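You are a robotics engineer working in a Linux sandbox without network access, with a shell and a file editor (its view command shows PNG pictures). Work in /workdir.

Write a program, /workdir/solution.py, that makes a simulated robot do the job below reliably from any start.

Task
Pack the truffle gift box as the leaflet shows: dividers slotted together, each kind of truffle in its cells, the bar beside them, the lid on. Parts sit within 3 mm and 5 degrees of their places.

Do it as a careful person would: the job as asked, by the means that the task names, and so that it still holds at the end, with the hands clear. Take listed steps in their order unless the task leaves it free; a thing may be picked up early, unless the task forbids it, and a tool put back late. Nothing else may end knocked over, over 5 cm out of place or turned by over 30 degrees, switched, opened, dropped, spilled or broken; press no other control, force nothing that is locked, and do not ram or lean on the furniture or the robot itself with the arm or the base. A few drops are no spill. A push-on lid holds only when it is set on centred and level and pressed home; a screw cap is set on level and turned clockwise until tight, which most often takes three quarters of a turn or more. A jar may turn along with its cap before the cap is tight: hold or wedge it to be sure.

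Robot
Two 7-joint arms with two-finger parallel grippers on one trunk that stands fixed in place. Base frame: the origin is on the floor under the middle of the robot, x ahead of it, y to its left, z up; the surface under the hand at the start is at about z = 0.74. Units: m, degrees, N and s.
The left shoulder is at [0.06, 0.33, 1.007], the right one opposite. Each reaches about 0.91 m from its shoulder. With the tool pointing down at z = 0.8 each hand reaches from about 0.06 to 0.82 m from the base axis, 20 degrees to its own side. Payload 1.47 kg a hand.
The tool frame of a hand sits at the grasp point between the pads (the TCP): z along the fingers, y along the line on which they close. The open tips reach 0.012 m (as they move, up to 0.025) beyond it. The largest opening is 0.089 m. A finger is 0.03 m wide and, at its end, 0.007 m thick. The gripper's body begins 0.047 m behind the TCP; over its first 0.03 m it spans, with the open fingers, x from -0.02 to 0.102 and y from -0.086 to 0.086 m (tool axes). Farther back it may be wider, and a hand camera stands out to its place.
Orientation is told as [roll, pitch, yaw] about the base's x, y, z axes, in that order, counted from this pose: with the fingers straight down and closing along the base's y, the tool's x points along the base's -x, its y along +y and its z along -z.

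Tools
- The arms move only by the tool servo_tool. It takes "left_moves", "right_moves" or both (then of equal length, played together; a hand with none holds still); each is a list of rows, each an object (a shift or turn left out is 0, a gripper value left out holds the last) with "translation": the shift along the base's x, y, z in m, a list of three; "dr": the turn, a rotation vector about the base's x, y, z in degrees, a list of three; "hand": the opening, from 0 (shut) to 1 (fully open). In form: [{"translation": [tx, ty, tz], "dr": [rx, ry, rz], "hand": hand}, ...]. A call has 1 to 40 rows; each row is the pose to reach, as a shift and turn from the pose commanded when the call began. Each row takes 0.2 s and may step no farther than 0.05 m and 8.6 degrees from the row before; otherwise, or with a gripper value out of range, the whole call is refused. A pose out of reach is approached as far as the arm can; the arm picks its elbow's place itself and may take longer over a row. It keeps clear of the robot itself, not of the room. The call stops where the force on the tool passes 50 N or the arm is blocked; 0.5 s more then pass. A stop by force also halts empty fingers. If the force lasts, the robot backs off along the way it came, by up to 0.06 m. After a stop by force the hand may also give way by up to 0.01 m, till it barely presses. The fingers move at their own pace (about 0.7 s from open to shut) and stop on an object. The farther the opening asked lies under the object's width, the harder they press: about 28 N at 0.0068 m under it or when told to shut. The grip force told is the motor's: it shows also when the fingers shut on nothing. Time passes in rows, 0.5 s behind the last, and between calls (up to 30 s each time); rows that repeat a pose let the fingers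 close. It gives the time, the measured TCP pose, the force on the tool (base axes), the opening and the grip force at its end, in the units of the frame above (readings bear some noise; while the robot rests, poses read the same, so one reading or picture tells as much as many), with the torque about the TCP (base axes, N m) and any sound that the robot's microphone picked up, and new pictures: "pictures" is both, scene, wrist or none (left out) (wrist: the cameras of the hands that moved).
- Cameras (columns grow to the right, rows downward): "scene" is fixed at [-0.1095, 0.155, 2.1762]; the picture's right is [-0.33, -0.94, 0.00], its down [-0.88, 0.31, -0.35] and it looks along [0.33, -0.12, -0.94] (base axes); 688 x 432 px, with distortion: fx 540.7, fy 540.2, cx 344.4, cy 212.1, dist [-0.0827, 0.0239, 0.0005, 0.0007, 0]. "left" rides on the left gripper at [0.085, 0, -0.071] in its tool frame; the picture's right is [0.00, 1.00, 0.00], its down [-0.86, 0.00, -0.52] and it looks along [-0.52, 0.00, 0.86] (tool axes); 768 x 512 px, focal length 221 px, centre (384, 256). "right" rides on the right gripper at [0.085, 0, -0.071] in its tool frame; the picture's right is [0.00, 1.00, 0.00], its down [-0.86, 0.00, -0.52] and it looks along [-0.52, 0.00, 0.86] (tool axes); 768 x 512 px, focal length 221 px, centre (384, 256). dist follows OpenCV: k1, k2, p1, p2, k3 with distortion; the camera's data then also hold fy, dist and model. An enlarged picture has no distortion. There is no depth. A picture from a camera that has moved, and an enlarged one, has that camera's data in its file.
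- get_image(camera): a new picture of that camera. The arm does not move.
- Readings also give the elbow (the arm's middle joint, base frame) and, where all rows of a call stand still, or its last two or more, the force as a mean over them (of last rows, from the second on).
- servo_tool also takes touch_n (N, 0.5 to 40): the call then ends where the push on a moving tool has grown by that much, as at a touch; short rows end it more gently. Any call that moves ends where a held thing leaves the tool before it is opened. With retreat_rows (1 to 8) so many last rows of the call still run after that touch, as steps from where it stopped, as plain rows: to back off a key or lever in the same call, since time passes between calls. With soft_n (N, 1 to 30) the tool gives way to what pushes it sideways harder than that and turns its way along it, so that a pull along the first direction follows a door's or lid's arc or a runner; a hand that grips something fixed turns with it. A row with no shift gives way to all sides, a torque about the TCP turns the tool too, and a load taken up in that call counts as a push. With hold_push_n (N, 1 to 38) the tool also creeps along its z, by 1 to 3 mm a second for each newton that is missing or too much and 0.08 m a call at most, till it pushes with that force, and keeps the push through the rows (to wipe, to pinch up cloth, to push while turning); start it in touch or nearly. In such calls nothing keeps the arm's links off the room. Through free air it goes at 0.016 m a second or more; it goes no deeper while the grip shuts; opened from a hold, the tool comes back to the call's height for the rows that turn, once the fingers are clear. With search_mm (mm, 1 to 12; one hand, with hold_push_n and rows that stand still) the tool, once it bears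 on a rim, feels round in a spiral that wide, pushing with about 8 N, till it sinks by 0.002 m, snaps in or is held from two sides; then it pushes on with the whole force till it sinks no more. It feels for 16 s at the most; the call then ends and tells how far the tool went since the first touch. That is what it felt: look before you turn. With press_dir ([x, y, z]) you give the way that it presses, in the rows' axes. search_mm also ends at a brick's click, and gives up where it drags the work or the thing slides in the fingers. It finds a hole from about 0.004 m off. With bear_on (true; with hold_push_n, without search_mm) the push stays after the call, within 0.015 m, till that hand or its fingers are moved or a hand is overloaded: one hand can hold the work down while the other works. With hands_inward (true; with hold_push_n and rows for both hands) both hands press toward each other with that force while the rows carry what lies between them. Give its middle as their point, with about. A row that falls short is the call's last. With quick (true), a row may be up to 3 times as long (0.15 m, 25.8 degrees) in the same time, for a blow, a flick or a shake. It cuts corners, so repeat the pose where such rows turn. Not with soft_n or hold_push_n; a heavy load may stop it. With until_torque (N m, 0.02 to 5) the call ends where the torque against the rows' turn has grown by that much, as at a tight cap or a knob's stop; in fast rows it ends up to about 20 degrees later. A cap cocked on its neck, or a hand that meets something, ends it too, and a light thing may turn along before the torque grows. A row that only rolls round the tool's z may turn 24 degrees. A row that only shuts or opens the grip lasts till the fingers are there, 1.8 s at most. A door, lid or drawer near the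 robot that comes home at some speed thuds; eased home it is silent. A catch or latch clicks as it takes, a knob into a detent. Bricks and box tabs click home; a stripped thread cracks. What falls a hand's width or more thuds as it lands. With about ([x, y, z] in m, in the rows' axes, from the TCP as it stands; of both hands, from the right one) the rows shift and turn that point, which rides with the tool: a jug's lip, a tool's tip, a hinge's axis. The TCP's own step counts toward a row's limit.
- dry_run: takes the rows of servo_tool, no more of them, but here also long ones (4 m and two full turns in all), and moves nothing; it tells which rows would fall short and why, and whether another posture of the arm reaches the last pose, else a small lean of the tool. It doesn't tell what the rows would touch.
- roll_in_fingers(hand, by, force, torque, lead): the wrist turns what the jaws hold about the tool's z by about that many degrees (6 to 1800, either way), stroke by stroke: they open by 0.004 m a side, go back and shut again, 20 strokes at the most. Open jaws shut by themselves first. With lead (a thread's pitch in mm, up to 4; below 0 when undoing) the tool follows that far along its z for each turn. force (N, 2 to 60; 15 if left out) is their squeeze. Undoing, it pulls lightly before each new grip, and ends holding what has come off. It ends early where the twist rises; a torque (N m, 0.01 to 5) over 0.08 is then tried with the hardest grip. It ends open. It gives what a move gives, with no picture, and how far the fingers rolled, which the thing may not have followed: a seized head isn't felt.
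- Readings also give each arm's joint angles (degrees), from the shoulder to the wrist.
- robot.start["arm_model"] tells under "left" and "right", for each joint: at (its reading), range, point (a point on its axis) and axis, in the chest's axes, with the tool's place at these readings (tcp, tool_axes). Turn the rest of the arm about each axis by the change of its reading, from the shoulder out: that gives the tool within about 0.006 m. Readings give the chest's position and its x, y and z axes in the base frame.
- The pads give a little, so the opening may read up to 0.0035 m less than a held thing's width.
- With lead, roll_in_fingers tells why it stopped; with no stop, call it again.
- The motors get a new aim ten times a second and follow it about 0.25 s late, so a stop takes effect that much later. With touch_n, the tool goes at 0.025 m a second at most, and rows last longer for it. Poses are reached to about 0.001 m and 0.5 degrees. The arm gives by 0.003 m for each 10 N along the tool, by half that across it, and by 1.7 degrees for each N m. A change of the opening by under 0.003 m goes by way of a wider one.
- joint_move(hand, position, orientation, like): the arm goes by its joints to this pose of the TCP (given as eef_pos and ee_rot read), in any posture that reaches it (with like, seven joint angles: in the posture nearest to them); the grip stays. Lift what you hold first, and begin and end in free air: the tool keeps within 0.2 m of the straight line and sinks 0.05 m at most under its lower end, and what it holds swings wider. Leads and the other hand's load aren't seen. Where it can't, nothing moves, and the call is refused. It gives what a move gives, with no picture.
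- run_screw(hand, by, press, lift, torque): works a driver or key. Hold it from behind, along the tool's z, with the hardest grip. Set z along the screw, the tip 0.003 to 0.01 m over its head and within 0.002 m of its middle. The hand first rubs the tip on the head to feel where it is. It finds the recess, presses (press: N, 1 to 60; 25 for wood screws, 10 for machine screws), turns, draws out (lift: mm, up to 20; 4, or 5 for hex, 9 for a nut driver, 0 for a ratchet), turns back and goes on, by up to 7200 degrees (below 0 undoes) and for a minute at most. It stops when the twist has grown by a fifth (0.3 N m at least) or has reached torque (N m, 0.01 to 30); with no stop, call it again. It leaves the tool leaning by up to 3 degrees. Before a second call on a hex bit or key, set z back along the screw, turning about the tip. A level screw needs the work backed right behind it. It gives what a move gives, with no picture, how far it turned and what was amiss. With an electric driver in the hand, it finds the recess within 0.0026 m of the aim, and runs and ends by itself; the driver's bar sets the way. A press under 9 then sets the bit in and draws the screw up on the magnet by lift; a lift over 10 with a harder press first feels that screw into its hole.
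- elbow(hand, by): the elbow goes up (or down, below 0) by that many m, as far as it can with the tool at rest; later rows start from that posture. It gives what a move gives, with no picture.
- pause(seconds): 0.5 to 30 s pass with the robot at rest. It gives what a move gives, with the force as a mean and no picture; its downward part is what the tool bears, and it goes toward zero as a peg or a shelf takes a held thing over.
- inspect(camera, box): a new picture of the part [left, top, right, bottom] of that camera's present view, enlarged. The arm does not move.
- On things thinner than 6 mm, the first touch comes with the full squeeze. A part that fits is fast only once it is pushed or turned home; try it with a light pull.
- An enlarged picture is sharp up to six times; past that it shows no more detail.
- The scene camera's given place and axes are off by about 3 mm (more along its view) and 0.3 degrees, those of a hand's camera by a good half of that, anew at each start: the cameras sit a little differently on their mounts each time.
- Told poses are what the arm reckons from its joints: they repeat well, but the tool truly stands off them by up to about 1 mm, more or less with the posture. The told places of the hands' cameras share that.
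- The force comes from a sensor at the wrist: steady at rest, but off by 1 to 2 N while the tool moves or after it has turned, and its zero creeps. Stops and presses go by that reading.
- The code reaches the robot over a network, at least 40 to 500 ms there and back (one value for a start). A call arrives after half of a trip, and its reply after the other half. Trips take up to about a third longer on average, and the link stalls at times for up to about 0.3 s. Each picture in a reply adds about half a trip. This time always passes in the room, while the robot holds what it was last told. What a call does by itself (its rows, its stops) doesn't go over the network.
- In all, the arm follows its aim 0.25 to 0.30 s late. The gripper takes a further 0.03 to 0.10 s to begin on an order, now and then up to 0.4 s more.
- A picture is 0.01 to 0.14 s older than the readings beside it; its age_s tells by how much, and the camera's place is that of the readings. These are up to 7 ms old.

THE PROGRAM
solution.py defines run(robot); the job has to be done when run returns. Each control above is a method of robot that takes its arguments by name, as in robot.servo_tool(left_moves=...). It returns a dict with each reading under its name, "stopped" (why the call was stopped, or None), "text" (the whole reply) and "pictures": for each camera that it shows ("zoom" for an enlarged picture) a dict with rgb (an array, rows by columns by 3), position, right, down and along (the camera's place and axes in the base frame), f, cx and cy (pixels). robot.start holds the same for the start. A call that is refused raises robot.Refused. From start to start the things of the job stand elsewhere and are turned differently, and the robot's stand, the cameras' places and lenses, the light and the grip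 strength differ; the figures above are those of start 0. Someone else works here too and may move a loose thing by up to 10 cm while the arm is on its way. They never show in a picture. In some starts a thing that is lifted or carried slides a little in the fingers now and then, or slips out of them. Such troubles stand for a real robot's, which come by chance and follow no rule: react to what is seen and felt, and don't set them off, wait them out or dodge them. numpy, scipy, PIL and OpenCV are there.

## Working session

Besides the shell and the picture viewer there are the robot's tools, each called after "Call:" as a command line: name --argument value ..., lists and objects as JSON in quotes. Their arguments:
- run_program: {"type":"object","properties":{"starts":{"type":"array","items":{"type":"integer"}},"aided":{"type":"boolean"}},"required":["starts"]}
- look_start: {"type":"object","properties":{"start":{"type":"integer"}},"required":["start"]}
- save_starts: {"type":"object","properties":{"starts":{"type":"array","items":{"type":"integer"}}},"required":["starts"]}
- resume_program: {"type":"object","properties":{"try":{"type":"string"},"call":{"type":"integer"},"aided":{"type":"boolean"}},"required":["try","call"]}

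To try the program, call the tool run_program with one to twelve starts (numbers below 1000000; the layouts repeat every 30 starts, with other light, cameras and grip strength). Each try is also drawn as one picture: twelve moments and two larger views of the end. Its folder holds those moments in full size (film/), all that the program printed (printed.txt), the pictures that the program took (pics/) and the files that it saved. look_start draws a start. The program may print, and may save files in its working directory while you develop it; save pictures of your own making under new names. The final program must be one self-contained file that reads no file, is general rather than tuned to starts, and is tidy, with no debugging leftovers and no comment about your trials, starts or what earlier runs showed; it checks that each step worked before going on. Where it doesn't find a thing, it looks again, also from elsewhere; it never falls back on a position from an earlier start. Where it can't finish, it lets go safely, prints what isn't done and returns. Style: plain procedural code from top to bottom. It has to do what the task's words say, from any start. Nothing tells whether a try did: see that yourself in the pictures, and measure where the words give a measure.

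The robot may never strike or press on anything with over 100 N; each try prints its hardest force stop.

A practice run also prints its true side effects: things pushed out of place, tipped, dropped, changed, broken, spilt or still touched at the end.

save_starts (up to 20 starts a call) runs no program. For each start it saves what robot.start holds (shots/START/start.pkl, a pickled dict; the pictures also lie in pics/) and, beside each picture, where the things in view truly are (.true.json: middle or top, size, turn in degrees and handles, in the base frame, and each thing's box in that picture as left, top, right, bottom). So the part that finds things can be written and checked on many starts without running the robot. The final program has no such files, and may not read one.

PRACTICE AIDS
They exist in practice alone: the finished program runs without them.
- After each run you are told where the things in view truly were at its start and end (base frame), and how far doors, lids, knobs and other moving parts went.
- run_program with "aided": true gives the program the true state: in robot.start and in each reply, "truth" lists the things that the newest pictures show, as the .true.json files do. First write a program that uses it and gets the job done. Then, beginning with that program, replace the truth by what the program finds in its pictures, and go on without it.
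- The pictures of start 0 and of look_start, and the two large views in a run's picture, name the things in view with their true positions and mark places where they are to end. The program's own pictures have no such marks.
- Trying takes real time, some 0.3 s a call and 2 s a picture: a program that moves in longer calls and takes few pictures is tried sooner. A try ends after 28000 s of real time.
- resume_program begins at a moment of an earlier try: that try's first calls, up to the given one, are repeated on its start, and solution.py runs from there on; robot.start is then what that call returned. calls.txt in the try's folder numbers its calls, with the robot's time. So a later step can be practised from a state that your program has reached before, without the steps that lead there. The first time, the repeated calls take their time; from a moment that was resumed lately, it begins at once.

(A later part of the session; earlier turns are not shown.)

```bash
cd /workdir && cat parts/36_fallen.py parts/40_looking.py parts/50_job.py parts/60_run.py
```

```text
# ---------------------------------------------------------------- fallen things in pictures

def colour_votes(view, item):
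    """1 where the thing's colour shows unaccounted for, 0 where other things account for it, -1 where it is absent."""
    others = [other for other in state.things if other is not item and other.name not in ('leaflet', 'wall')]
    seen = shares(view)[item.colour]
    if item.colour == GOLD:
        tint = tints(cv2.GaussianBlur(view.rgb, (0, 0), 1.2)) - state.white[view.hand]
        woody = np.degrees(np.arctan2(tint[..., 0], -tint[..., 1])) > GOLD_HUE
        seen = seen * (1 - woody * open_pixels(view, [state.box]))
    if item.colour == PURPLE:
        seen = seen * (2 - 0.4 * covered(view, others, [PURPLE]))
    elif item.colour == ORANGE:
        shaded = (shares(view)[COCOA] + shares(view)[CUP]) * (1 + 0.5 * open_pixels(view, others))
        seen = seen * (2 - 0.5 * covered(view, others, [ORANGE])) + shaded
    else:
        seen = seen * (2 - covered(view, others, [item.colour, HIDDEN]))
    return cv2.GaussianBlur(np.float32((seen - 1) * open_pixels(view, named('leaflet'))), (0, 0), 1.2)


def fit_colour(views, item):
    """Finds a thing that may lie any way by its colour; returns the shares of it that the views show, added up."""
    chance, corners = np.random.default_rng(0), corners_of(item.blocks)
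    middle, size = (corners.min(0) + corners.max(0)) / 2, np.ptp(corners, axis=0)
    shown = LID_TOP if item.name == 'lid' else item.blocks
    inner = [np.add(b, [0.0007, -0.0007] * 3 + [0]) for b in shown]
    points = chance.permutation(surface_points(inner))[:150] - middle
    votes = [colour_votes(view, item) for view in views]
    layers = [np.insert(PLAN[on_table(PLAN, -0.02)], 2, TABLE + height, 1) for height in np.arange(0.002, 0.05, 0.006)]
    seeds = np.vstack([layer[sum(sample(vote, project(view, layer)) for view, vote in zip(views, votes)) > 0.7]
                       for layer in layers])
    if not len(seeds):
        return 0
    rolls = 15 if item.name == 'lid' else 180
    turns = Rotation.from_euler('xyz', chance.uniform(-1, 1, (6000, 3)) * [rolls, 15, 180], degrees=True).as_matrix()
    places = chance.choice(seeds, 6000) - np.einsum('nij,nj->ni', turns, chance.choice(points, 6000))
    turns[0], places[0] = item.frame[:3, :3], apply(item.frame, middle)
    for spread in np.geomspace(1, 0.02, 30):
        spots = points @ turns.transpose(0, 2, 1) + places[:, None]
        seen = np.array([sample(vote, project(view, spots)).mean(1) for view, vote in zip(views, votes)])
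        sights = np.array([unit(places - view.camera[:3, 3]) for view in views])
        areas = abs(np.einsum('vni,nij->vnj', sights, turns)) @ unit(1 / size)
        sunk = np.maximum(0, TABLE - spots[..., 2].min(1))
        best = np.argsort(200 * sunk - (seen * areas).sum(0))[:150]
        score, item.frame = seen[:, best[0]].sum(), pose(turns[best[0]], places[best[0]]) @ shift(*-middle)
        parents = np.tile(best, 6)
        steps = chance.normal(0, spread, (len(parents), 6)) * [0.02, 0.006, 0.006, np.radians(rolls) / 6, 0.1, 0.1]
        steps[:len(best)] = 0
        places = places[parents] + np.einsum('nij,nj->ni', turns[parents], steps[:, :3])
        turns = turns[parents] @ Rotation.from_rotvec(steps[:, 3:]).as_matrix()
    return score


def fit_lit(views, item, spread, reach=0.008):
    """As fit, but the bar at rest is orange only on its upper face, and brown on the shaded ones."""
    if item.name != 'bar':
        return fit(views, item, spread, reach)
    up, body = item.frame[2, :3], BAR[0][:6]
    top = body + 1e-6 * (np.tile([1, -1], 3) + 2 * np.repeat(np.sign(up) * (abs(up) == abs(up).max()), 2))
    item.blocks = [[*body, COCOA], [*top, ORANGE]]
    share = fit(views, item, spread, reach)
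    item.blocks = list(BAR)
    return share


def turn_right_way(views, item):
    """Of the four ways in which a cuboid fills its outline, takes that in which its notches or letters show best."""
    half = shift(z=item.blocks[0][5] / 2)
    frames = [item.frame @ half @ flip @ inv(half) for flip in (np.eye(4), *(turn(axis, 180) for axis in 'xyz'))]
    along = np.arange(-14, 15)[:, None, None] * [0.0005, 0, 0]
    contrasts = np.zeros((4, 13))
    for view, (i, frame) in itertools.product(views, enumerate(frames)):
        pixels = project(view, apply(frame, item.signs + along))
        profile = sample(tints(cv2.GaussianBlur(view.rgb, (0, 0), 1.2)), pixels)
        steps = [norm(profile[8:21] - beside, axis=2) for beside in (profile[:13], profile[16:])]
        eye = view.camera[:3, 3]
        hidden = cast([thing('', frame, item.blocks)], eye, apply(frame, item.signs) - eye)[0] < 0.97
        contrasts[i] += np.where(hidden, 0.2, np.sqrt(np.minimum(*steps))).mean(1)
    item.frame = frames[contrasts.max(1).argmax()]


# ---------------------------------------------------------------- looking

CUBE = corners_of([block(1000, 1000, 1000, HIDDEN)])
WIDE_SIDES = ([-0.08, 0.08, 0.33], [-0.08, -0.08, 0.33])
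NEAR_SIDES = ([-0.07, -0.05, 0.24], [-0.03, 0.06, 0.22])
PARKING = {'left': tool_at((0.38, 0.47, 1.12), 270), 'right': tool_at((0.38, -0.42, 1.12), 270)}
SURVEY = {'left': [tool_at((0.55, 0.45, 1.15), 270), tool_at((0.52, 0.22, 1.15), 270)],
          'right': [tool_at((0.4, -0.2, 1.15), 340), tool_at((0.6, -0.22, 1.15), 340),
                    tool_at((0.52, 0.02, 1.15), 0)]}


def take_view(hand, window):
    picture = state.robot.inspect(camera=hand, box=[int(edge) for edge in window])['pictures']['zoom']
    return make_view(hand, picture, [gripper(h) for h in HANDS])


def snap(hand, points):
    """A picture enlarged to these points."""
    lens = state.lens[hand]
    size = np.array(lens.rgb.shape[1::-1])
    pixels = np.clip(project(lens, apply(inv(tool(hand)), points)), 0, size)
    low, high = pixels.min(0) - 6, pixels.max(0) + 6
    half = np.array([3, 2]) * int(np.clip(((high - low) / [6, 4]).max() + 1, 22, size[0] // 6))
    middle = np.clip((low + high) // 2, half, size - half)
    return take_view(hand, [*(middle - half), *(middle + half)])


def extent_of(item, margin=0.0):
    corners = corners_of(item.blocks)
    return apply(item.frame, np.where(CUBE < 0, corners.min(0) - margin, corners.max(0) + margin))


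def share_in_sight(hand, frame, points, things):
    """The share of the points that this hand's camera would see, clear of its fingers, from a tool pose."""
    eye = (frame @ state.lens[hand].camera)[:3, 3]
    x, y, z = ((points - eye) @ frame[:3, :3]).T
    depth, _ = cast(things, eye, points - eye)
    return np.mean((x < 0.28 * z) & (x > -0.68 * z) & (abs(y) < 1.1 * z) & (depth > 0.9))


def look_from(hand, points, offset, opening=None, avoid=(), yaws=None):
    """Brings the camera to about this offset from the points, and takes a picture of them."""
    middle, things, outline = points.mean(0), obstacles(hand), laden_outline(hand, opening)
    tall = [item for item in things if item.name in ('leaflet', 'hand')]
    mount = state.lens[hand].camera[:3, 3]
    homeward = unit((SHOULDER[hand] + [0.25, 0, 0] - middle) * [1, 1, 0]) + 0.5 * UP
    options = []
    if yaws is None:
        yaws = yaw_and_lean(state.aim[hand])[0] + np.arange(0, 360, 15)
    for back, pitch, yaw in itertools.product((0, 0.04, 0.08, 0.14, 0.2), (0, 15, 30, -15), yaws):
        frame = tool_at(middle + offset + back * homeward, yaw, -pitch) @ shift(*-mount)
        if within_reach(hand, frame):
            cost = effort(hand, state.aim[hand], frame) + 2 * abs(pitch) + 1500 * back
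            options.append((cost + 2500 * (1 - share_in_sight(hand, frame, points, tall)), frame))
    tried = 0
    for _, frame in sorted(options, key=lambda option: option[0]):
        if tried < 6 and clearance(frame, outline, things + list(avoid), TABLE + 0.045) > 0.02:
            tried += 1
            if travel(hand, frame, opening):
                return snap(hand, points)
    raise Stuck(f'the {hand} hand finds no place to look from')


def park(hand):
    if difference(state.aim[hand], PARKING[hand])[0] > 0.01 and not travel(hand, PARKING[hand]):
        raise Stuck(f'the {hand} hand finds no way back')


def call_hand(place, preferred):
    """The preferred hand if it reaches this place pointing down, else the nearer one; the other is parked."""
    distances = {hand: norm((place - SHOULDER[hand])[:2]) for hand in HANDS}
    hand = preferred if distances[preferred] < 0.7 else min(distances, key=distances.get)
    park(OTHER[hand])
    return hand


def survey(aside=0.0):
    """Pictures of the whole table from both hands."""
    views = []
    for hand in HANDS:
        park(OTHER[hand])
        for frame in SURVEY[hand]:
            if travel(hand, shift(aside, aside) @ frame):
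                views.append(take_view(hand, [192, 20, 576, 276]))
    return views


def look_again(item, hand):
    """Seeks a thing that is not where it was: first near there, then on the whole table."""
    around = item.frame[:3, 3] + CUBE * [0.15, 0.15, 0]
    covers = named('leaflet') + [held for held in state.held.values() if held]
    for aside in (None, 0, -0.06):
        views = [look_from(hand, around, side) for side in WIDE_SIDES] if aside is None else survey(aside)
        score, frame = search(views, item.marks, range(0, 360, 4), covers)
        if score > 0.6:
            item.frame = frame
            if fit(views, item) > 0.4:
                park(OTHER[hand])
                return
    raise Stuck(f'the {item.name} is nowhere to be seen')


def locate(item, hand):
    """Measures a thing on the table from two sides."""
    for _ in range(3):
        before = item.frame
        views = [look_from(hand, extent_of(item, 0.01), side) for side in NEAR_SIDES]
        if fit(views, item) > 0.6:
            return
        item.frame = before
        look_again(item, hand)
    raise Stuck(f'the {item.name} cannot be measured')


# ---------------------------------------------------------------- getting ready

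# The wrist's angle, and the camera's place from the box.
CALIBRATION_VIEWS = ((300, [-0.03, -0.05, 0.27]), (210, [-0.02, 0.05, 0.3]), (120, [-0.06, -0.03, 0.24]),
                     (45, [0.02, 0.0, 0.3]), (90, [-0.06, 0.06, 0.21]))


def begin(robot):
    """Sets up what the program keeps track of: the arms, the cameras and the things on the table."""
    state.robot, state.reply, state.things = robot, robot.start, []
    state.aim = {hand: tool(hand) for hand in HANDS}
    state.held, state.watching = dict.fromkeys(HANDS), None
    state.packed, state.flat_spots, state.false_spots = [], [], []
    state.mount = {hand: np.eye(4) for hand in HANDS}
    state.lens = {hand: make_view(hand, robot.start['pictures'][hand], []) for hand in HANDS}
    for hand in HANDS:
        state.lens[hand].camera = inv(tool(hand)) @ state.lens[hand].camera


def find_things(views):
    """Makes a model of the table from these pictures; True if every large thing shows well in them."""
    state.white = {hand: white_of([view for view in views if view.hand == hand]) for hand in HANDS}
    worst, foot = search(views, LEAFLET_MARKS, [0])
    things = [thing('leaflet', foot @ turn('y', LEAFLET_LEAN), LEAFLET),
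              thing('wall', foot @ shift(WALL_BEHIND_LEAFLET - 0.01), WALL)]
    for name, blocks, pattern in (('box', BOX, BOX_MARKS), ('rack', RACK + racked(range(6)), rack_marks(range(6))),
                                  ('lid', LID, LID_MARKS), ('bar', BAR, BAR_MARKS)):
        score, frame = search(views, pattern, range(0, 360, 4), things)
        things.append(thing(name, frame, blocks, marks=pattern))
        setattr(state, name, things[-1])
        worst = min(worst, score)
    state.things = things if worst > 0.35 else []
    return worst > 0.35


def calibrate(hand):
    """Finds how the camera sits on this hand, from pictures of the box with the hand turned all ways."""
    park(OTHER[hand])
    for _ in range(3):
        before, views = state.box.frame, []
        for wrist, offset in CALIBRATION_VIEWS:
            yaws = bearing(hand, before[:3, 3]) + wrist + np.array([-20, 0, 20])
            views.append(look_from(hand, extent_of(state.box, 0.01), offset, yaws=yaws))
        if fit(views, state.box, mount_spread=ROUGH_MOUNT) > 0.7:
            return
        state.box.frame, state.mount[hand] = before, np.eye(4)
        look_again(state.box, hand)
    raise Stuck(f'the {hand} camera cannot be calibrated on the box')


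def measure_wall(hand):
    """Finds the dark line where the table meets the wall, to the left of the leaflet."""
    wall = named('wall')[0]
    grid = 0.001 * np.moveaxis(np.mgrid[-10:45, 230:470:4, 0:1], 0, -1)[:, :, 0]
    view = look_from(hand, apply(wall.frame, grid[::18, ::59].reshape(-1, 3)), [-0.13, 0, 0.27])
    brightness = tints(sample(view.rgb, project(view, apply(wall.frame, grid))))[..., 2]
    profile = np.percentile(brightness - brightness[-1], 75, axis=1)
    if profile.min() < -0.1:
        wall.frame = wall.frame @ shift(grid[profile.argmin(), 0, 0])


def get_ready():
    """Raises the hands, finds the parts and calibrates the hand cameras."""
    for hand in HANDS:
        move(hand, shift(z=1.15 - state.aim[hand][2, 3]) @ state.aim[hand], step=0.04, opening=0.01)
    for hand in HANDS:
        take_posture(hand, PARKING[hand])
    for aside in (0, 0.06, -0.06):
        views = survey(aside)
        if find_things(views):
            break
    else:
        raise Stuck('the parts are not all to be seen')
    seek_truffles(views)
    calibrate('right')
    calibrate('left')
    measure_wall('left')


# ---------------------------------------------------------------- the job

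def withdraw(hand):
    """Sets down what the hand still holds, and takes the hand out of the way."""
    try:
        if state.held[hand]:
            lower(hand, shift(z=TABLE - state.aim[hand][2, 3]) @ state.aim[hand], 3)
            let_go(hand, width(hand) + FINGER_ROOM)
            move(hand, backed(state.aim[hand], 0.04))
        travel(hand, PARKING[hand])
    except Dropped:
        withdraw(hand)


def run(robot):
    begin(robot)
    steps = [('finding the parts', get_ready, ()),
             ('the short dividers', fit_dividers, [range(4)]),
             ('the long dividers', fit_dividers, [range(4, 6)]),
             ('the truffles', pack_truffles, ()),
             ('the bar', pack_bar, ()),
             ('the lid', close_lid, ())]
    for number, (_, step, arguments) in enumerate(steps):
        try:
            step(*arguments)
        except (Stuck, robot.Refused) as trouble:
            print(f'Stopped: {trouble}. Not done:', ', '.join(name for name, _, _ in steps[number:]))
            break
    else:
        print('The box is packed and closed.')
    for hand in HANDS:
        withdraw(hand)
```

```bash
cd /workdir && cat parts/30_vision.py parts/32_edges.py; python3 tools/see.py 049_start124 3 520 32r 33r 34r 35r 36r 37r
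```

```text
# ---------------------------------------------------------------- pictures

def make_view(hand, picture, hands):
    told = pose(np.column_stack([picture['right'], picture['down'], picture['along']]), picture['position'])
    return SimpleNamespace(hand=hand, rgb=np.asarray(picture['rgb'], np.float32), f=picture['f'], hands=hands,
                           centre=np.array([picture['cx'], picture['cy']]) - 0.5,
                           camera=told @ state.mount[hand], shares=None)


def project(view, points):
    seen = apply(inv(view.camera), points)
    return seen[..., :2] / np.maximum(seen[..., 2:], 1e-3) * view.f + view.centre


def rays(view, pixels):
    flat = (pixels - view.centre) / view.f
    return np.concatenate([flat, np.ones_like(flat[..., :1])], -1) @ view.camera[:3, :3].T


def sample(image, pixels):
    """The image's values at these pixels, zero outside it."""
    flat = np.clip(pixels, -9, 9999).astype(np.float32).reshape(-1, 2)
    padded = np.resize(flat, (len(flat) // 1000 + 1, 1000, 2))
    values = cv2.remap(image, padded, None, cv2.INTER_LINEAR).reshape(-1, *image.shape[2:])
    return values[:len(flat)].reshape(*pixels.shape[:-1], *image.shape[2:])


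def cast(things, origin, directions):
    """For each ray, the depth and the colour of the first cuboid that it meets."""
    depth = np.full(len(directions), np.inf)
    colour = np.full(len(directions), NEUTRAL)
    for item in things:
        start = apply(inv(item.frame), origin)
        along = (directions @ item.frame[:3, :3]).T
        rate = 1 / np.where(abs(along) < 1e-9, 1e-9, along)
        for b in item.blocks:
            low, high = (b[0:6:2] - start)[:, None] * rate, (b[1:6:2] - start)[:, None] * rate
            near, far = np.minimum(low, high).max(0), np.maximum(low, high).min(0)
            first = (near > 0.01) & (near < far) & (near < depth)
            depth[first], colour[first] = near[first], b[6]
    return depth, colour


def covered(view, things, colours=range(PURPLE, HIDDEN + 1), within=np.inf):
    """A mask, a little too large, of the pixels in which these things should show one of these colours."""
    rows, columns = view.rgb.shape[:2]
    pixels = np.dstack(np.meshgrid(np.arange(2, columns, 4), np.arange(2, rows, 4))).astype(float)
    depth, colour = cast(things, view.camera[:3, 3], rays(view, pixels.reshape(-1, 2)))
    mask = (np.isin(colour, colours) & (depth < within)).reshape(pixels.shape[:2]).astype(np.float32)
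    return cv2.resize(cv2.dilate(mask, np.ones((3, 3))), (columns, rows))


def open_pixels(view, covers=()):
    return 1 - covered(view, view.hands + list(covers))


def tints(rgb):
    level = np.log(np.maximum(rgb, 0) + 8)
    return np.stack([level[..., 0] - level[..., 1], level[..., 2] - level[..., 1], level.mean(-1)], -1)


def white_of(views):
    """The tint of the bright, unclipped pixels: table, leaflet and wall."""
    rgb = np.vstack([view.rgb[::4, ::4].reshape(-1, 3) for view in views])
    every = tints(rgb)
    unclipped = every[rgb.max(1) < 250]
    bright = unclipped[unclipped[:, 2] > np.percentile(unclipped[:, 2], 60)]
    return np.float32([*np.median(bright[:, :2], 0), np.percentile(every[:, 2], 80)])


def shares(view):
    """For each colour, a picture of how likely each pixel is to show it; wood counts as gold."""
    if view.shares is None:
        found = tints(cv2.GaussianBlur(view.rgb, (0, 0), 0.8)) - state.white[view.hand]
        unshaded = found + SHADE * np.clip(found[..., 2:], -0.8, 0)
        misfits = (((unshaded if i in (NEUTRAL, COCONUT) else found) - c[:3]) / c[3:]
                   for i, c in enumerate(COLOURS[:WOOD]))
        likely = np.array([np.exp(-0.5 * (misfit ** 2).sum(-1)) for misfit in misfits])
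        view.shares = likely / (likely.sum(0) + 0.003)
    return view.shares


# ---------------------------------------------------------------- rough search on a plan of the table

PLAN_STEP = 0.003
PLAN = np.dstack(np.meshgrid(np.arange(0.15, 1.0, PLAN_STEP), np.arange(-0.65, 0.85, PLAN_STEP), indexing='ij'))


def marks(weight, height, blocks):
    """Areas of a thing that show one colour (or do not, with a weight below zero) at a height in mm."""
    return SimpleNamespace(weight=weight, height=height / 1000, blocks=blocks, colour=blocks[0][6])


def leaflet_marks(weight, up, across, half_width, colour):
    lean = np.radians(LEAFLET_LEAN)
    behind = up * np.sin(lean)
    return marks(weight, up * np.cos(lean),
                 [block((behind - 7, behind + 7), (y - half_width, y + half_width), 0, colour) for y in across])


LEAFLET_MARKS = ([leaflet_marks(-1, up, (-153, -51, 51, 153), 28, NEUTRAL) for up in (129, 216)]
                 + [leaflet_marks(1, up, (-205, -102, 0, 102, 205), 5, NEUTRAL) for up in (129, 216)]
                 + [leaflet_marks(1, 46, (-175, -79), 3, PURPLE), leaflet_marks(0.5, 216, (153,), 25, PURPLE),
                    leaflet_marks(1, 46, (-192, -50, 90), 8, NEUTRAL)])
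BOX_MARKS = [marks(-1, 10, [block(110, 68, 0, NEUTRAL)]), marks(1, 10, [block((94, 111), 58, 0, ORANGE)]),
             marks(1, 22, ring((113, 71), (117, 75), 0, GOLD)),
             marks(1, 10, ring((128, 86), (140, 98), 0, NEUTRAL))]
LID_MARKS = [marks(2, 36, ring((107, 67), (120, 78), 0, PURPLE)), marks(-1, 30, [block(90, 50, 0, PURPLE)]),
             marks(1, 39, [block(5, 75, 0, GOLD)]), marks(-1, 20, ring((132, 90), (145, 103), 0, PURPLE))]
BAR_MARKS = [marks(1, 22, [block(58, 8, 0, ORANGE)]), marks(-1, 15, ring((65, 16), (80, 30), 0, ORANGE))]


def rack_marks(indices):
    ends = [[b[0], b[1], b[2] - 0.002, b[3] + 0.002, 0, 0, GOLD] for b in racked(indices)]
    outside = [[s * 0.064, s * b[1], *b[2:]] for b in ends for s in (-1, 1)]
    return [marks(1, 10, [block(58, 92, 0, GOLD)]), marks(1, 15, outside or [block(58, 92, 0, GOLD)]),
            marks(-1, 10, [block(60, (100 * s, 115 * s), 0, GOLD) for s in (-1, 1)]
                  + [block((80 * s, 100 * s), (-90, 20), 0, GOLD) for s in (-1, 1)])]


def plan_of(views, masks, images, height):
    """The mean of the views' images over the plan's grid at one height; zero where none sees it."""
    points = np.dstack([PLAN, np.full(PLAN.shape[:2], TABLE + height)])
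    total, count = 0, 1e-3
    for view, mask, image in zip(views, masks, images):
        both = sample(np.dstack([image * mask, mask]), project(view, points))
        total, count = total + both[..., 0], count + both[..., 1]
    return total / count


def search(views, pattern, yaws, covers=()):
    """The level pose on the table where the marks agree best with the views, and a score up to 1."""
    masks = [open_pixels(view, covers) for view in views]
    plans = [plan_of(views, masks, [2 * shares(view)[m.colour] - 1 for view in views], m.height) for m in pattern]
    reach = int(max(np.hypot(*np.abs(b[:4]).reshape(2, 2).max(1)) for m in pattern for b in m.blocks) / PLAN_STEP) + 1
    offsets = np.dstack(np.mgrid[-reach:reach + 1, -reach:reach + 1]) * PLAN_STEP
    best = (-np.inf, None)
    for yaw in yaws:
        x, y = np.moveaxis(offsets @ turn('z', yaw)[:2, :2], -1, 0)
        total = 0
        for m, plan in zip(pattern, plans):
            kernel = sum((x >= min(b[:2])) & (x <= max(b[:2])) & (y >= b[2]) & (y <= b[3]) for b in m.blocks)
            total = total + m.weight * cv2.filter2D(plan, -1, kernel / kernel.sum(), borderType=cv2.BORDER_CONSTANT)
        score = total.max() / sum(abs(m.weight) for m in pattern)
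        if score > best[0]:
            best = (score, shift(*PLAN[np.unravel_index(total.argmax(), total.shape)], TABLE) @ turn('z', yaw))
    return best


# ---------------------------------------------------------------- exact poses from edges

# How far a pose may be off: three shifts in mm and three turns in degrees.
SPREAD = np.array([0.001] * 3 + [np.radians(1)] * 3)
ON_TABLE = SPREAD * [10, 10, 1, 0.25, 0.25, 5]
WOBBLE = SPREAD * [0.4, 0.4, 0.4, 0.05, 0.05, 0.05]
ROUGH_MOUNT = SPREAD * [2.5, 2.5, 2.5, 0.3, 0.3, 0.3]


def edge_points(blocks):
    """Points along the edges of the cuboids, and the way each edge runs."""
    points, ways = [], []
    for b, axis in itertools.product(blocks, range(3)):
        ranges = [b[0:2], b[2:4], b[4:6]]
        low, high = ranges[axis]
        if b[6] != HIDDEN and high - low > 0.0025:
            count = max(3, int((high - low) / 0.003))
            ranges[axis] = low + (high - low) * (np.arange(count) + 1) / (count + 1)
            points += itertools.product(*ranges)
            ways += [np.eye(3)[axis]] * 4 * count
    return np.array(points), np.array(ways)


def visible_edges(view, item, others, reach):
    """The edge points that should show between two colours, with a step across and along each in pixels."""
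    points, ways = edge_points(item.blocks)
    pixels = project(view, apply(item.frame, points))
    along = unit(project(view, apply(item.frame, points + 1e-4 * ways)) - pixels)
    depth = apply(inv(view.camera) @ item.frame, points)[:, 2]
    inside = (depth > 0.03) & (pixels > 8).all(1) & (pixels < np.subtract(view.rgb.shape[1::-1], 8)).all(1)
    points, pixels, along, depth = points[inside], pixels[inside], along[inside], depth[inside]
    across = along @ [[0, 1], [-1, 0]] * np.maximum(1, reach / 8 * view.f / depth)[:, None]
    probes = pixels[:, None] + np.array([-2.7, -0.1, 0.1, 2.7])[:, None] * across[:, None]
    hit, colour = cast([item] + others + view.hands, view.camera[:3, 3], rays(view, probes.reshape(-1, 2)))
    hit, colour = hit.reshape(-1, 4), colour.reshape(-1, 4)
    contrast = COLOURS[colour[:, 2] % HIDDEN, :2] - COLOURS[colour[:, 1] % HIDDEN, :2]
    shows = ((abs(hit[:, 1:3].min(1) - depth) < 0.002) & (colour != HIDDEN).all(1) & (norm(contrast, axis=1) > 0.15)
             & (colour[:, 0] == colour[:, 1]) & (colour[:, 2] == colour[:, 3]))
    return points[shows], pixels[shows], across[shows], along[shows], depth[shows], contrast[shows]


def find_edges(view, item, others, reach):
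    """Edge points of the thing, the planes through the camera in which they are seen, and how many were due."""
    points, pixels, across, along, depth, contrast = visible_edges(view, item, others, reach)
    if not len(points):
        return points, points, 0
    steps = np.arange(-22, 23) / 2
    line = pixels[:, None] + steps[:, None] * across[:, None]
    profile = np.mean([sample(view.rgb, line + k * along[:, None]) for k in range(-2, 3)], 0)
    window = [profile[:, 6 + k:len(steps) - 6 + k] for k in range(-6, 7)]
    before, after = np.mean(window[:3], 0), np.mean(window[-3:], 0)
    found = (tints(after) - tints(before))[..., :2]
    mismatch = norm(found - contrast[:, None], axis=2) / norm(contrast, axis=1)[:, None]
    change = unit(after - before)
    strength = ((window[8] - window[4]) * change).sum(2) * np.clip(1.5 * (0.85 - mismatch), 0, 1)
    metres = steps[6:-6] * (norm(across, axis=1) * depth / view.f)[:, None]
    best = np.arange(len(points)), (strength * np.exp(-0.5 * (metres / reach) ** 2)).argmax(1)
    rise = np.array([((w - before) * change).sum(2)[best] for w in window[2:11]])
    fine = 2 - 0.5 * (rise[1:] + rise[:-1]).sum(0) / 2 / (norm(after - before, axis=2)[best] + 1e-6)
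    good = (strength[best] > 3) & (abs(fine) < 1)
    seen = pixels + (steps[6:-6][best[1]] + fine)[:, None] * across
    planes = unit(np.cross(rays(view, seen), rays(view, seen + along))) @ view.camera[:3, :3]
    return points[good], planes[good], len(points)


def fit(views, item, spread=ON_TABLE, reach=0.008, mount_spread=0 * SPREAD):
    """Moves the thing, and a little the cameras, until its edges lie on those in the pictures.

    The first camera stays as told, so the pose is exact for the arm as it stood then.
    Returns the share of the edges that agree.
    """
    if spread is ON_TABLE:
        item.frame = shift(*item.frame[:2, 3], TABLE) @ turn('z', heading(item.frame[:3, 0]))
    others = [other for other in state.things if other is not item]
    spreads = np.concatenate([spread, mount_spread, 0 * WOBBLE] + [WOBBLE] * (len(views) - 1)) + 1e-8
    if mount_spread.any():
        spreads[12:18] = WOBBLE
    total = np.zeros(len(spreads))
    while True:
        edges = [find_edges(view, item, others, reach) for view in views]
        for _ in range(5):
            normal, pull, agreeing = np.diag(spreads ** -2.0), total / spreads ** 2, 0
            for i, (view, (points, planes, _)) in enumerate(zip(views, edges)):
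                relative = inv(view.camera) @ item.frame
                seen, facing = apply(relative, points), planes @ relative[:3, :3]
                error = (seen * planes).sum(1)
                slope = np.zeros((len(points), len(spreads)))
                slope[:, :6] = np.hstack([facing, np.cross(points, facing)])
                slope[:, 6:12] = slope[:, 12 + 6 * i:18 + 6 * i] = -np.hstack([planes, np.cross(seen, planes)])
                noise = np.hypot(0.0002, 0.7 * seen[:, 2] / view.f)
                trust = 1 / (1 + (error / np.maximum(reach / 3, 0.6 * noise)) ** 2)
                weight = trust / noise ** 2 / (1 + len(points) / 60)
                normal, pull = normal + slope.T @ (weight[:, None] * slope), pull + slope.T @ (weight * error)
                agreeing += (abs(error) < 0.0003 + noise).sum()
            step = -np.linalg.solve(normal, pull)
            total += step
            item.frame = item.frame @ twist(step[:6])
            for i, view in enumerate(views):
                view.camera = view.camera @ twist(step[6:12] + step[12 + 6 * i:18 + 6 * i])
        reach /= 2
        if reach < 0.0004:
            state.mount[views[0].hand] = state.mount[views[0].hand] @ twist(total[6:12])
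            return agreeing / max(20, sum(due for _, _, due in edges))
```

View /workdir/view/a.png

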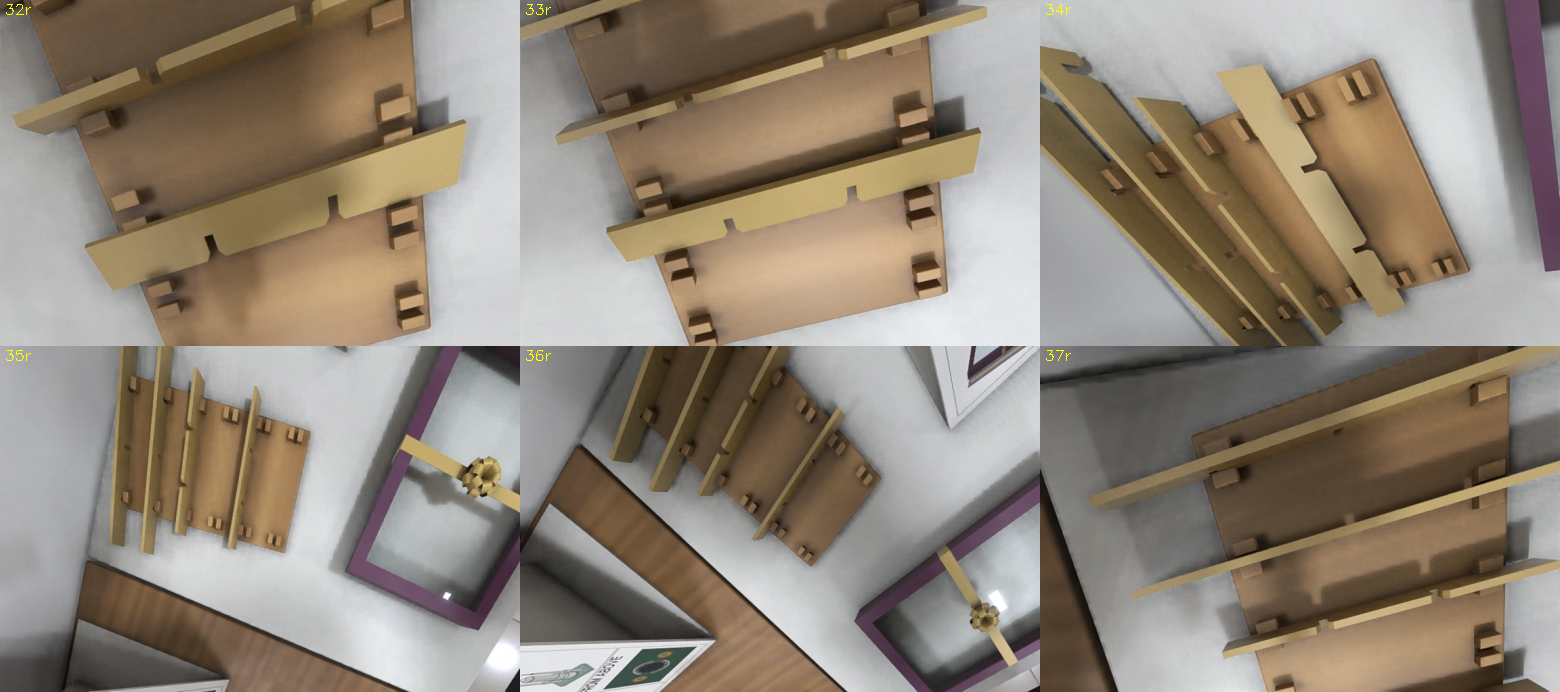

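```bash
cd /workdir && cat tools/t_route.py | head -60; cat tools/fallen.py | head -60; cat drv/dev.py; cat drv/e16.py; cat build.sh
```

```text
import sys,pickle,glob,time
src=''.join(open(f).read() for f in sorted(glob.glob('/workdir/parts/*.py')))
exec(src)
np.set_printoptions(suppress=True,precision=1,linewidth=200)
def load(run,call):
    vars(state).update(pickle.load(open(f'/workdir/runs/{run}/state_{call}.pkl','rb')))
def put(hand,frame,w):
    state.aim[hand]=frame
    state.reply[hand+'_eef_pos']=frame[:3,3]; state.reply[hand+'_ee_rot']=Rotation.from_matrix(frame[:3,:3]@DOWN).as_euler('xyz',degrees=True); state.reply[hand+'_width']=w
if __name__=='__main__':
  for roll in (8,12,16):
    load('045_start117',180)
    d=make_divider(5); state.rack.blocks=RACK
    g=side_grip(d,0,0.0195,180,roll)
    if (d.frame@g)[0,2]<0: g=side_grip(d,0,0.0195,180,-roll)
    at=d.frame@g
    print('roll',roll,'gap',[round(1000*clearance(backed(at,b),outline_of('left',0.014),obstacles('left',[state.rack])),1) for b in (0,0.012,0.035)], [within_reach('left',backed(at,b)) for b in (0,0.035)],'wall',named('wall')[0].frame[:3,3]*1000)
    put('left',at,0.003); state.things.append(d); hold_square('left',d)
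    put('left',backed(at,0.03),0.003); d.frame=tool('left')@d.grip
    seat=seat_for('left',d.seats,inv(d.grip))
    hover=shift(-0.016*np.sign(d.grip[0,0]),0.014,0.036)
    goal=state.box.frame@seat@hover@inv(d.grip); start=state.aim['left']
    things=obstacles('left'); outline=laden_outline('left',None)
    ends=[(e[:3,3],room_at(e,outline,things)) for e in (start,goal)]
    print('  ends',[1000*r for _,r in ends])
    for stops in list(routes('left',start,goal)):
        P=list(poses_through('left',stops,0.01))
        bad=[i for i,p in enumerate(P) if not has_room(p,outline,things,0.003,ends)]
        if bad: 
            p=P[bad[0]]; print('   ',(1000*(stops[1]-start)[:3,3]),'bad',bad[0],len(bad),'of',len(P),1000*room_at(p,outline,things),min((round(1000*clearance(p,outline,[t],0),1),t.name) for t in things))
        else: print('   ',(1000*(stops[1]-start)[:3,3]),'ok'); break
# usage: fallen.py RUN name  -> replays the logged near views of find_fallen
exec(open('tools/see.py').read().split("if __name__")[0])
import re
def wire(v,item,im,col):
    C=project(v,apply(item.frame,corners_of([np.r_[np.c_[corners_of(item.blocks[:8]).min(0),corners_of(item.blocks[:8]).max(0)].ravel(),0]])))
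    for a in range(8):
        for b in (1,2,4):
            if not a&b: cv2.line(im,tuple(C[a].round().astype(int)),tuple(C[a|b].round().astype(int)),col,1,cv2.LINE_AA)
    if hasattr(item,'signs'):
        for u in project(v,apply(item.frame,item.signs[::20])): cv2.circle(im,tuple(u.round().astype(int)),3,(255,255,0),-1)
ims=[];labels=[]
name=sys.argv[1]
for run in sys.argv[2:]:
    L=load_log(run); state.mount={h:np.eye(4) for h in HANDS}
    prev=None
    for line in open(f'runs/{run}/notes.txt'):
        m=re.search(r'colour %s \[(.*)\]'%name,line)
        if not m: continue
        idx=[int(i) for i in m.group(1).split(',')]
        V=[log_view(L[i]) for i in idx]
        state.box=named('box')[0]
        item=SimpleNamespace(**[f[0] for f in L[idx[0]]['fits'] if f[0]['name']==name][0])
        item.frame=prev if len(idx)==3 else shift(0.3,0,1.5)
        q=fit_colour(V,item); prev=item.frame.copy()
        out='%s %s %.2f'%(run[4:],idx[0],q)
        if len(idx)==3:
            f=item.frame.copy(); it0=thing('',f,item.blocks)
            e=fit_lit(V,item,SPREAD*[3,3,3,8,4,4],0.006)
            out+=' fit %.2f moved %.1f %.1f'%(e,1000*difference(f@shift(z=0.0135),item.frame@shift(z=0.0135))[0],difference(f,item.frame)[1])
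            if name!='lid': out+=' '+str(turn_right_way(V,item))
            out+=' low %.1f roll %.0f'%(1000*(extent_of(item)[:,2].min()-TABLE),tilt_of(item.frame[:3,2]))
            for v in V[1:]:
                im=np.ascontiguousarray(v.rgb.astype(np.uint8)[:,:,::-1]); wire(v,it0,im,(255,0,0)); wire(v,item,im,(0,255,0)); ims.append(im); labels.append(str(idx[0]))
        if len(idx)==3 or name=='lid': print(out,(1000*extent_of(item).mean(0)).round(0))
pickle.dump((ims,labels),open('/tmp/ims.pkl','wb'))
montage(ims[:24],'view/a.png',6,330,labels[:24])


from copy import deepcopy
import pickle, time, traceback, sys
np.set_printoptions(suppress=True, linewidth=160, precision=4)
LOG = []
NOTES = open('notes.txt', 'w', buffering=1)
def note(*a):
    print('%4d %6.1f' % (state.robot.n, state.reply['time']), *a, file=NOTES)
def alarm(*a):
    note('!!', *a)
def mm(f):
    return 'None' if f is None else '(%.1f %.1f %.1f | %.1f %.1f %.1f)' % (*(f[:3, 3] * 1000), *Rotation.from_matrix(f[:3, :3]).as_rotvec(degrees=True))
def plain(ns): return {k: deepcopy(v) for k, v in vars(ns).items() if k not in ('marks', 'shares', 'rgb', 'hands')}
_take_view = take_view
def take_view(hand, window):
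    v = _take_view(hand, window)
    v.index = len(LOG)
    LOG.append(dict(view=plain(v), rgb=cv2.imencode('.jpg', v.rgb.astype(np.uint8), [1, 95])[1], hands=[plain(h) for h in v.hands], things=[plain(t) for t in state.things], white=deepcopy(getattr(state, 'white', None)), time=state.reply['time'], call=state.robot.n, truth=state.robot.last.get('truth')))
    return v
_fit = fit
def fit(views, item, *a, **k):
    f0 = item.frame
    q = _fit(views, item, *a, **k)
    note('  fit', item.name, [v.index for v in views], '%.2f' % q, mm(inv(f0) @ item.frame))
    for v in views:
        LOG[v.index].setdefault('fits', []).append((plain(item), v.camera.copy(), [plain(t) for t in state.things if t is not item]))
    return q
_search = search
def search(views, *a, **k):
    q, f = _search(views, *a, **k)
    note('  search', [v.index for v in views], '%.2f' % q, mm(f))
    return q, f
_fit_truffle = fit_truffle
def fit_truffle(views, guess, *a, **k):
    q, f, kind = _fit_truffle(views, guess, *a, **k)
    note('  truffle', [v.index for v in views], KINDS[kind], '%.2f' % q, np.round(f[:3, 3] * 1000, 1), np.round((f[:3, 3] - guess) * 1000, 1), 'tilt %.0f' % tilt_of(f[:3, 2]))
    for v in views: LOG[v.index].setdefault('truffles', []).append(f)
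    return q, f, kind
_servo = servo
def servo(hand, poses, *a, **k):
    ok = _servo(hand, poses, *a, **k)
    if not ok and not state.reply['stopped']: alarm('  SHORT', hand, mm(inv(poses[-1]) @ tool(hand)), [l for l in state.reply['text'].split(chr(10)) if not l.startswith(('left_', 'right_', 'time', 'chest'))][:2])
    return ok
class Counter:
    def __init__(self, robot, n=0): self.__dict__.update(r=robot, n=n, last={})
    def __getattr__(self, name):
        a = getattr(self.r, name)
        if not callable(a) or name == 'Refused': return a
        def call(*x, **k):
            self.n += 1; out = a(*x, **k); self.last = out
            if name == 'dry_run' and 'every row is in reach' not in out['text']: note('  dry:', out['text'][:170])
            if name == 'servo_tool' and out['stopped']:
                (note if 'as was asked' in out['stopped'] else alarm)('  STOP', out['stopped'][:60])
            if name == 'servo_tool':
                for key in out:
                    if 'sound' in key and out[key]: note('  sound', out[key])
            return out
        return call
def describe(x):
    if isinstance(x, np.ndarray) and x.shape == (4, 4): return mm(x)
    if isinstance(x, SimpleNamespace): return getattr(x, 'name', 'view')
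    if isinstance(x, tuple): return '(' + ','.join(describe(y) for y in x) + ')'
    if isinstance(x, float): return '%.4f' % x
    return str(x)[:20] if not isinstance(x, list) else '[%d]' % len(x)
def traced(name, save=False, loud=False):
    if name not in globals(): return
    inner = globals()[name]
    def outer(*a, **k):
        (alarm if loud else note)('>', name, *[describe(x) for x in a], *(['j', np.round(reading(a[0], 'joint angles')).astype(int).tolist()] if save and a and a[0] in HANDS else []))
        if save: save_state()
        return inner(*a, **k)
    globals()[name] = outer
def resulted(name):
    if name not in globals(): return
    inner = globals()[name]
    def outer(*a, **k):
        out = inner(*a, **k)
        note('   ', name, '->', describe(out), *(['F', reading(a[0], 'wrist_force'), 'w', width(a[0]), reading(a[0], 'grip_force')] if name in ('lower', 'set_fingers') else [np.round(reading(a[0], 'joint angles'))] if name == 'take_posture' else []))
        return out
    globals()[name] = outer
def save_state():
    keep = {k: v for k, v in vars(state).items() if k not in ('robot', 'lens', 'reply')}
    keep['lens'] = {h: SimpleNamespace(**{**vars(v), 'rgb': np.zeros((512, 768, 0))}) for h, v in state.lens.items()}
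    keep['reply'] = {k: v for k, v in state.reply.items() if k != 'pictures'}
    pickle.dump(keep, open('state_%d.pkl' % state.robot.n, 'wb'))
def resume(robot, run, call):
    import glob
    vars(state).update(pickle.load(open(sorted(glob.glob(f'/workdir/runs/{run}*/state_{call}.pkl'), key=len)[0], 'rb')))
    state.robot = Counter(robot, call)
for _n in ('put_in', 'fill_cell', 'pack_bar', 'close_lid', 'calibrate', 'withdraw', 'pack_truffles', 'fit_dividers'): traced(_n, save=True)
for _n in ('stand_up', 'seek_missing', 'look_again', 'find_fallen', 'hand_over'): traced(_n, loud=True, save=_n == 'find_fallen')
for _n in ('locate', 'set_in_cell', 'insert_divider', 'survey', 'centre_in_cell', 'pick_cuboid', 'measure_wall'): traced(_n)
for _n in ('take_posture', 'lower', 'set_fingers', 'is_home', 'approach', 'grasp', 'hand_over', 'find_things'): resulted(_n)
_look_into = look_into
def look_into(hand, cell):
    t = _look_into(hand, cell)
    note('    look_into', hand, cell, *([KINDS[t.kind], np.round(1000 * apply(inv(state.box.frame @ cell_frame(*cell)), t.frame[:3, 3]), 1), 'tilt %.0f' % tilt_of(t.frame[:3, 2])] if t else [None]))
    return t
_fit_colour = fit_colour
def fit_colour(views, item):
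    q = _fit_colour(views, item)
    note('  colour', item.name, [v.index for v in views], '%.2f' % q, mm(item.frame))
    for v in views: LOG[v.index].setdefault('fits', []).append((plain(item), v.camera.copy(), [plain(t) for t in state.things if t is not item]))
    return q
_turn_right_way = turn_right_way
def turn_right_way(views, item):
    note('  right way', _turn_right_way(views, item), mm(item.frame))
    c = apply(item.frame, corners_of(item.blocks)).mean(0)
    ts = [t for t in state.robot.last.get('truth') or [] if item.name in t['name']]
    if ts:
        t = min(ts, key=lambda t: norm(t['centre'] - c))
        note('    true', np.round(1000 * (c - t['centre']), 1), 'yaw', t['yaw'], 'tilt', t.get('tilt'), '| mine yaw %.0f tilt %.0f' % (heading(item.frame[:3, 0]), tilt_of(item.frame[:3, 2])))
_init = Dropped.__init__
def _dropped(self, item): alarm('DROPPED', item.name, mm(item.frame)); _init(self, item)
Dropped.__init__ = _dropped
Dropped.__str__ = lambda self: 'dropped'
def guarded(job):
    try:
        job()
    except Exception:
        traceback.print_exc(file=NOTES); print(traceback.format_exc()[-120:])
    finally:
        pickle.dump(LOG, open('log.pkl', 'wb'))
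_run = run
def run(robot):
    guarded(lambda: _run(Counter(robot)))
def job(robot):
    x = robot.start['time']
    run, call, cells = ('042_start81', 431, [(1, 2), (2, 3)]) if x > 762 else ('039_start11', 540, [(2, 0)])
    print(run, x)
    resume(robot, run, call)
    for cell in cells: fill_cell(cell)
    for hand in HANDS: withdraw(hand)
    print('all in')
def run(robot): guarded(lambda: job(robot))
#!/bin/bash
# usage: build.sh [driver ...]
cd /workdir; cat parts/*.py > solution.py
for d in "$@"; do cat drv/$d.py >> solution.py; done
python3 -m py_compile solution.py && wc -l solution.py
```

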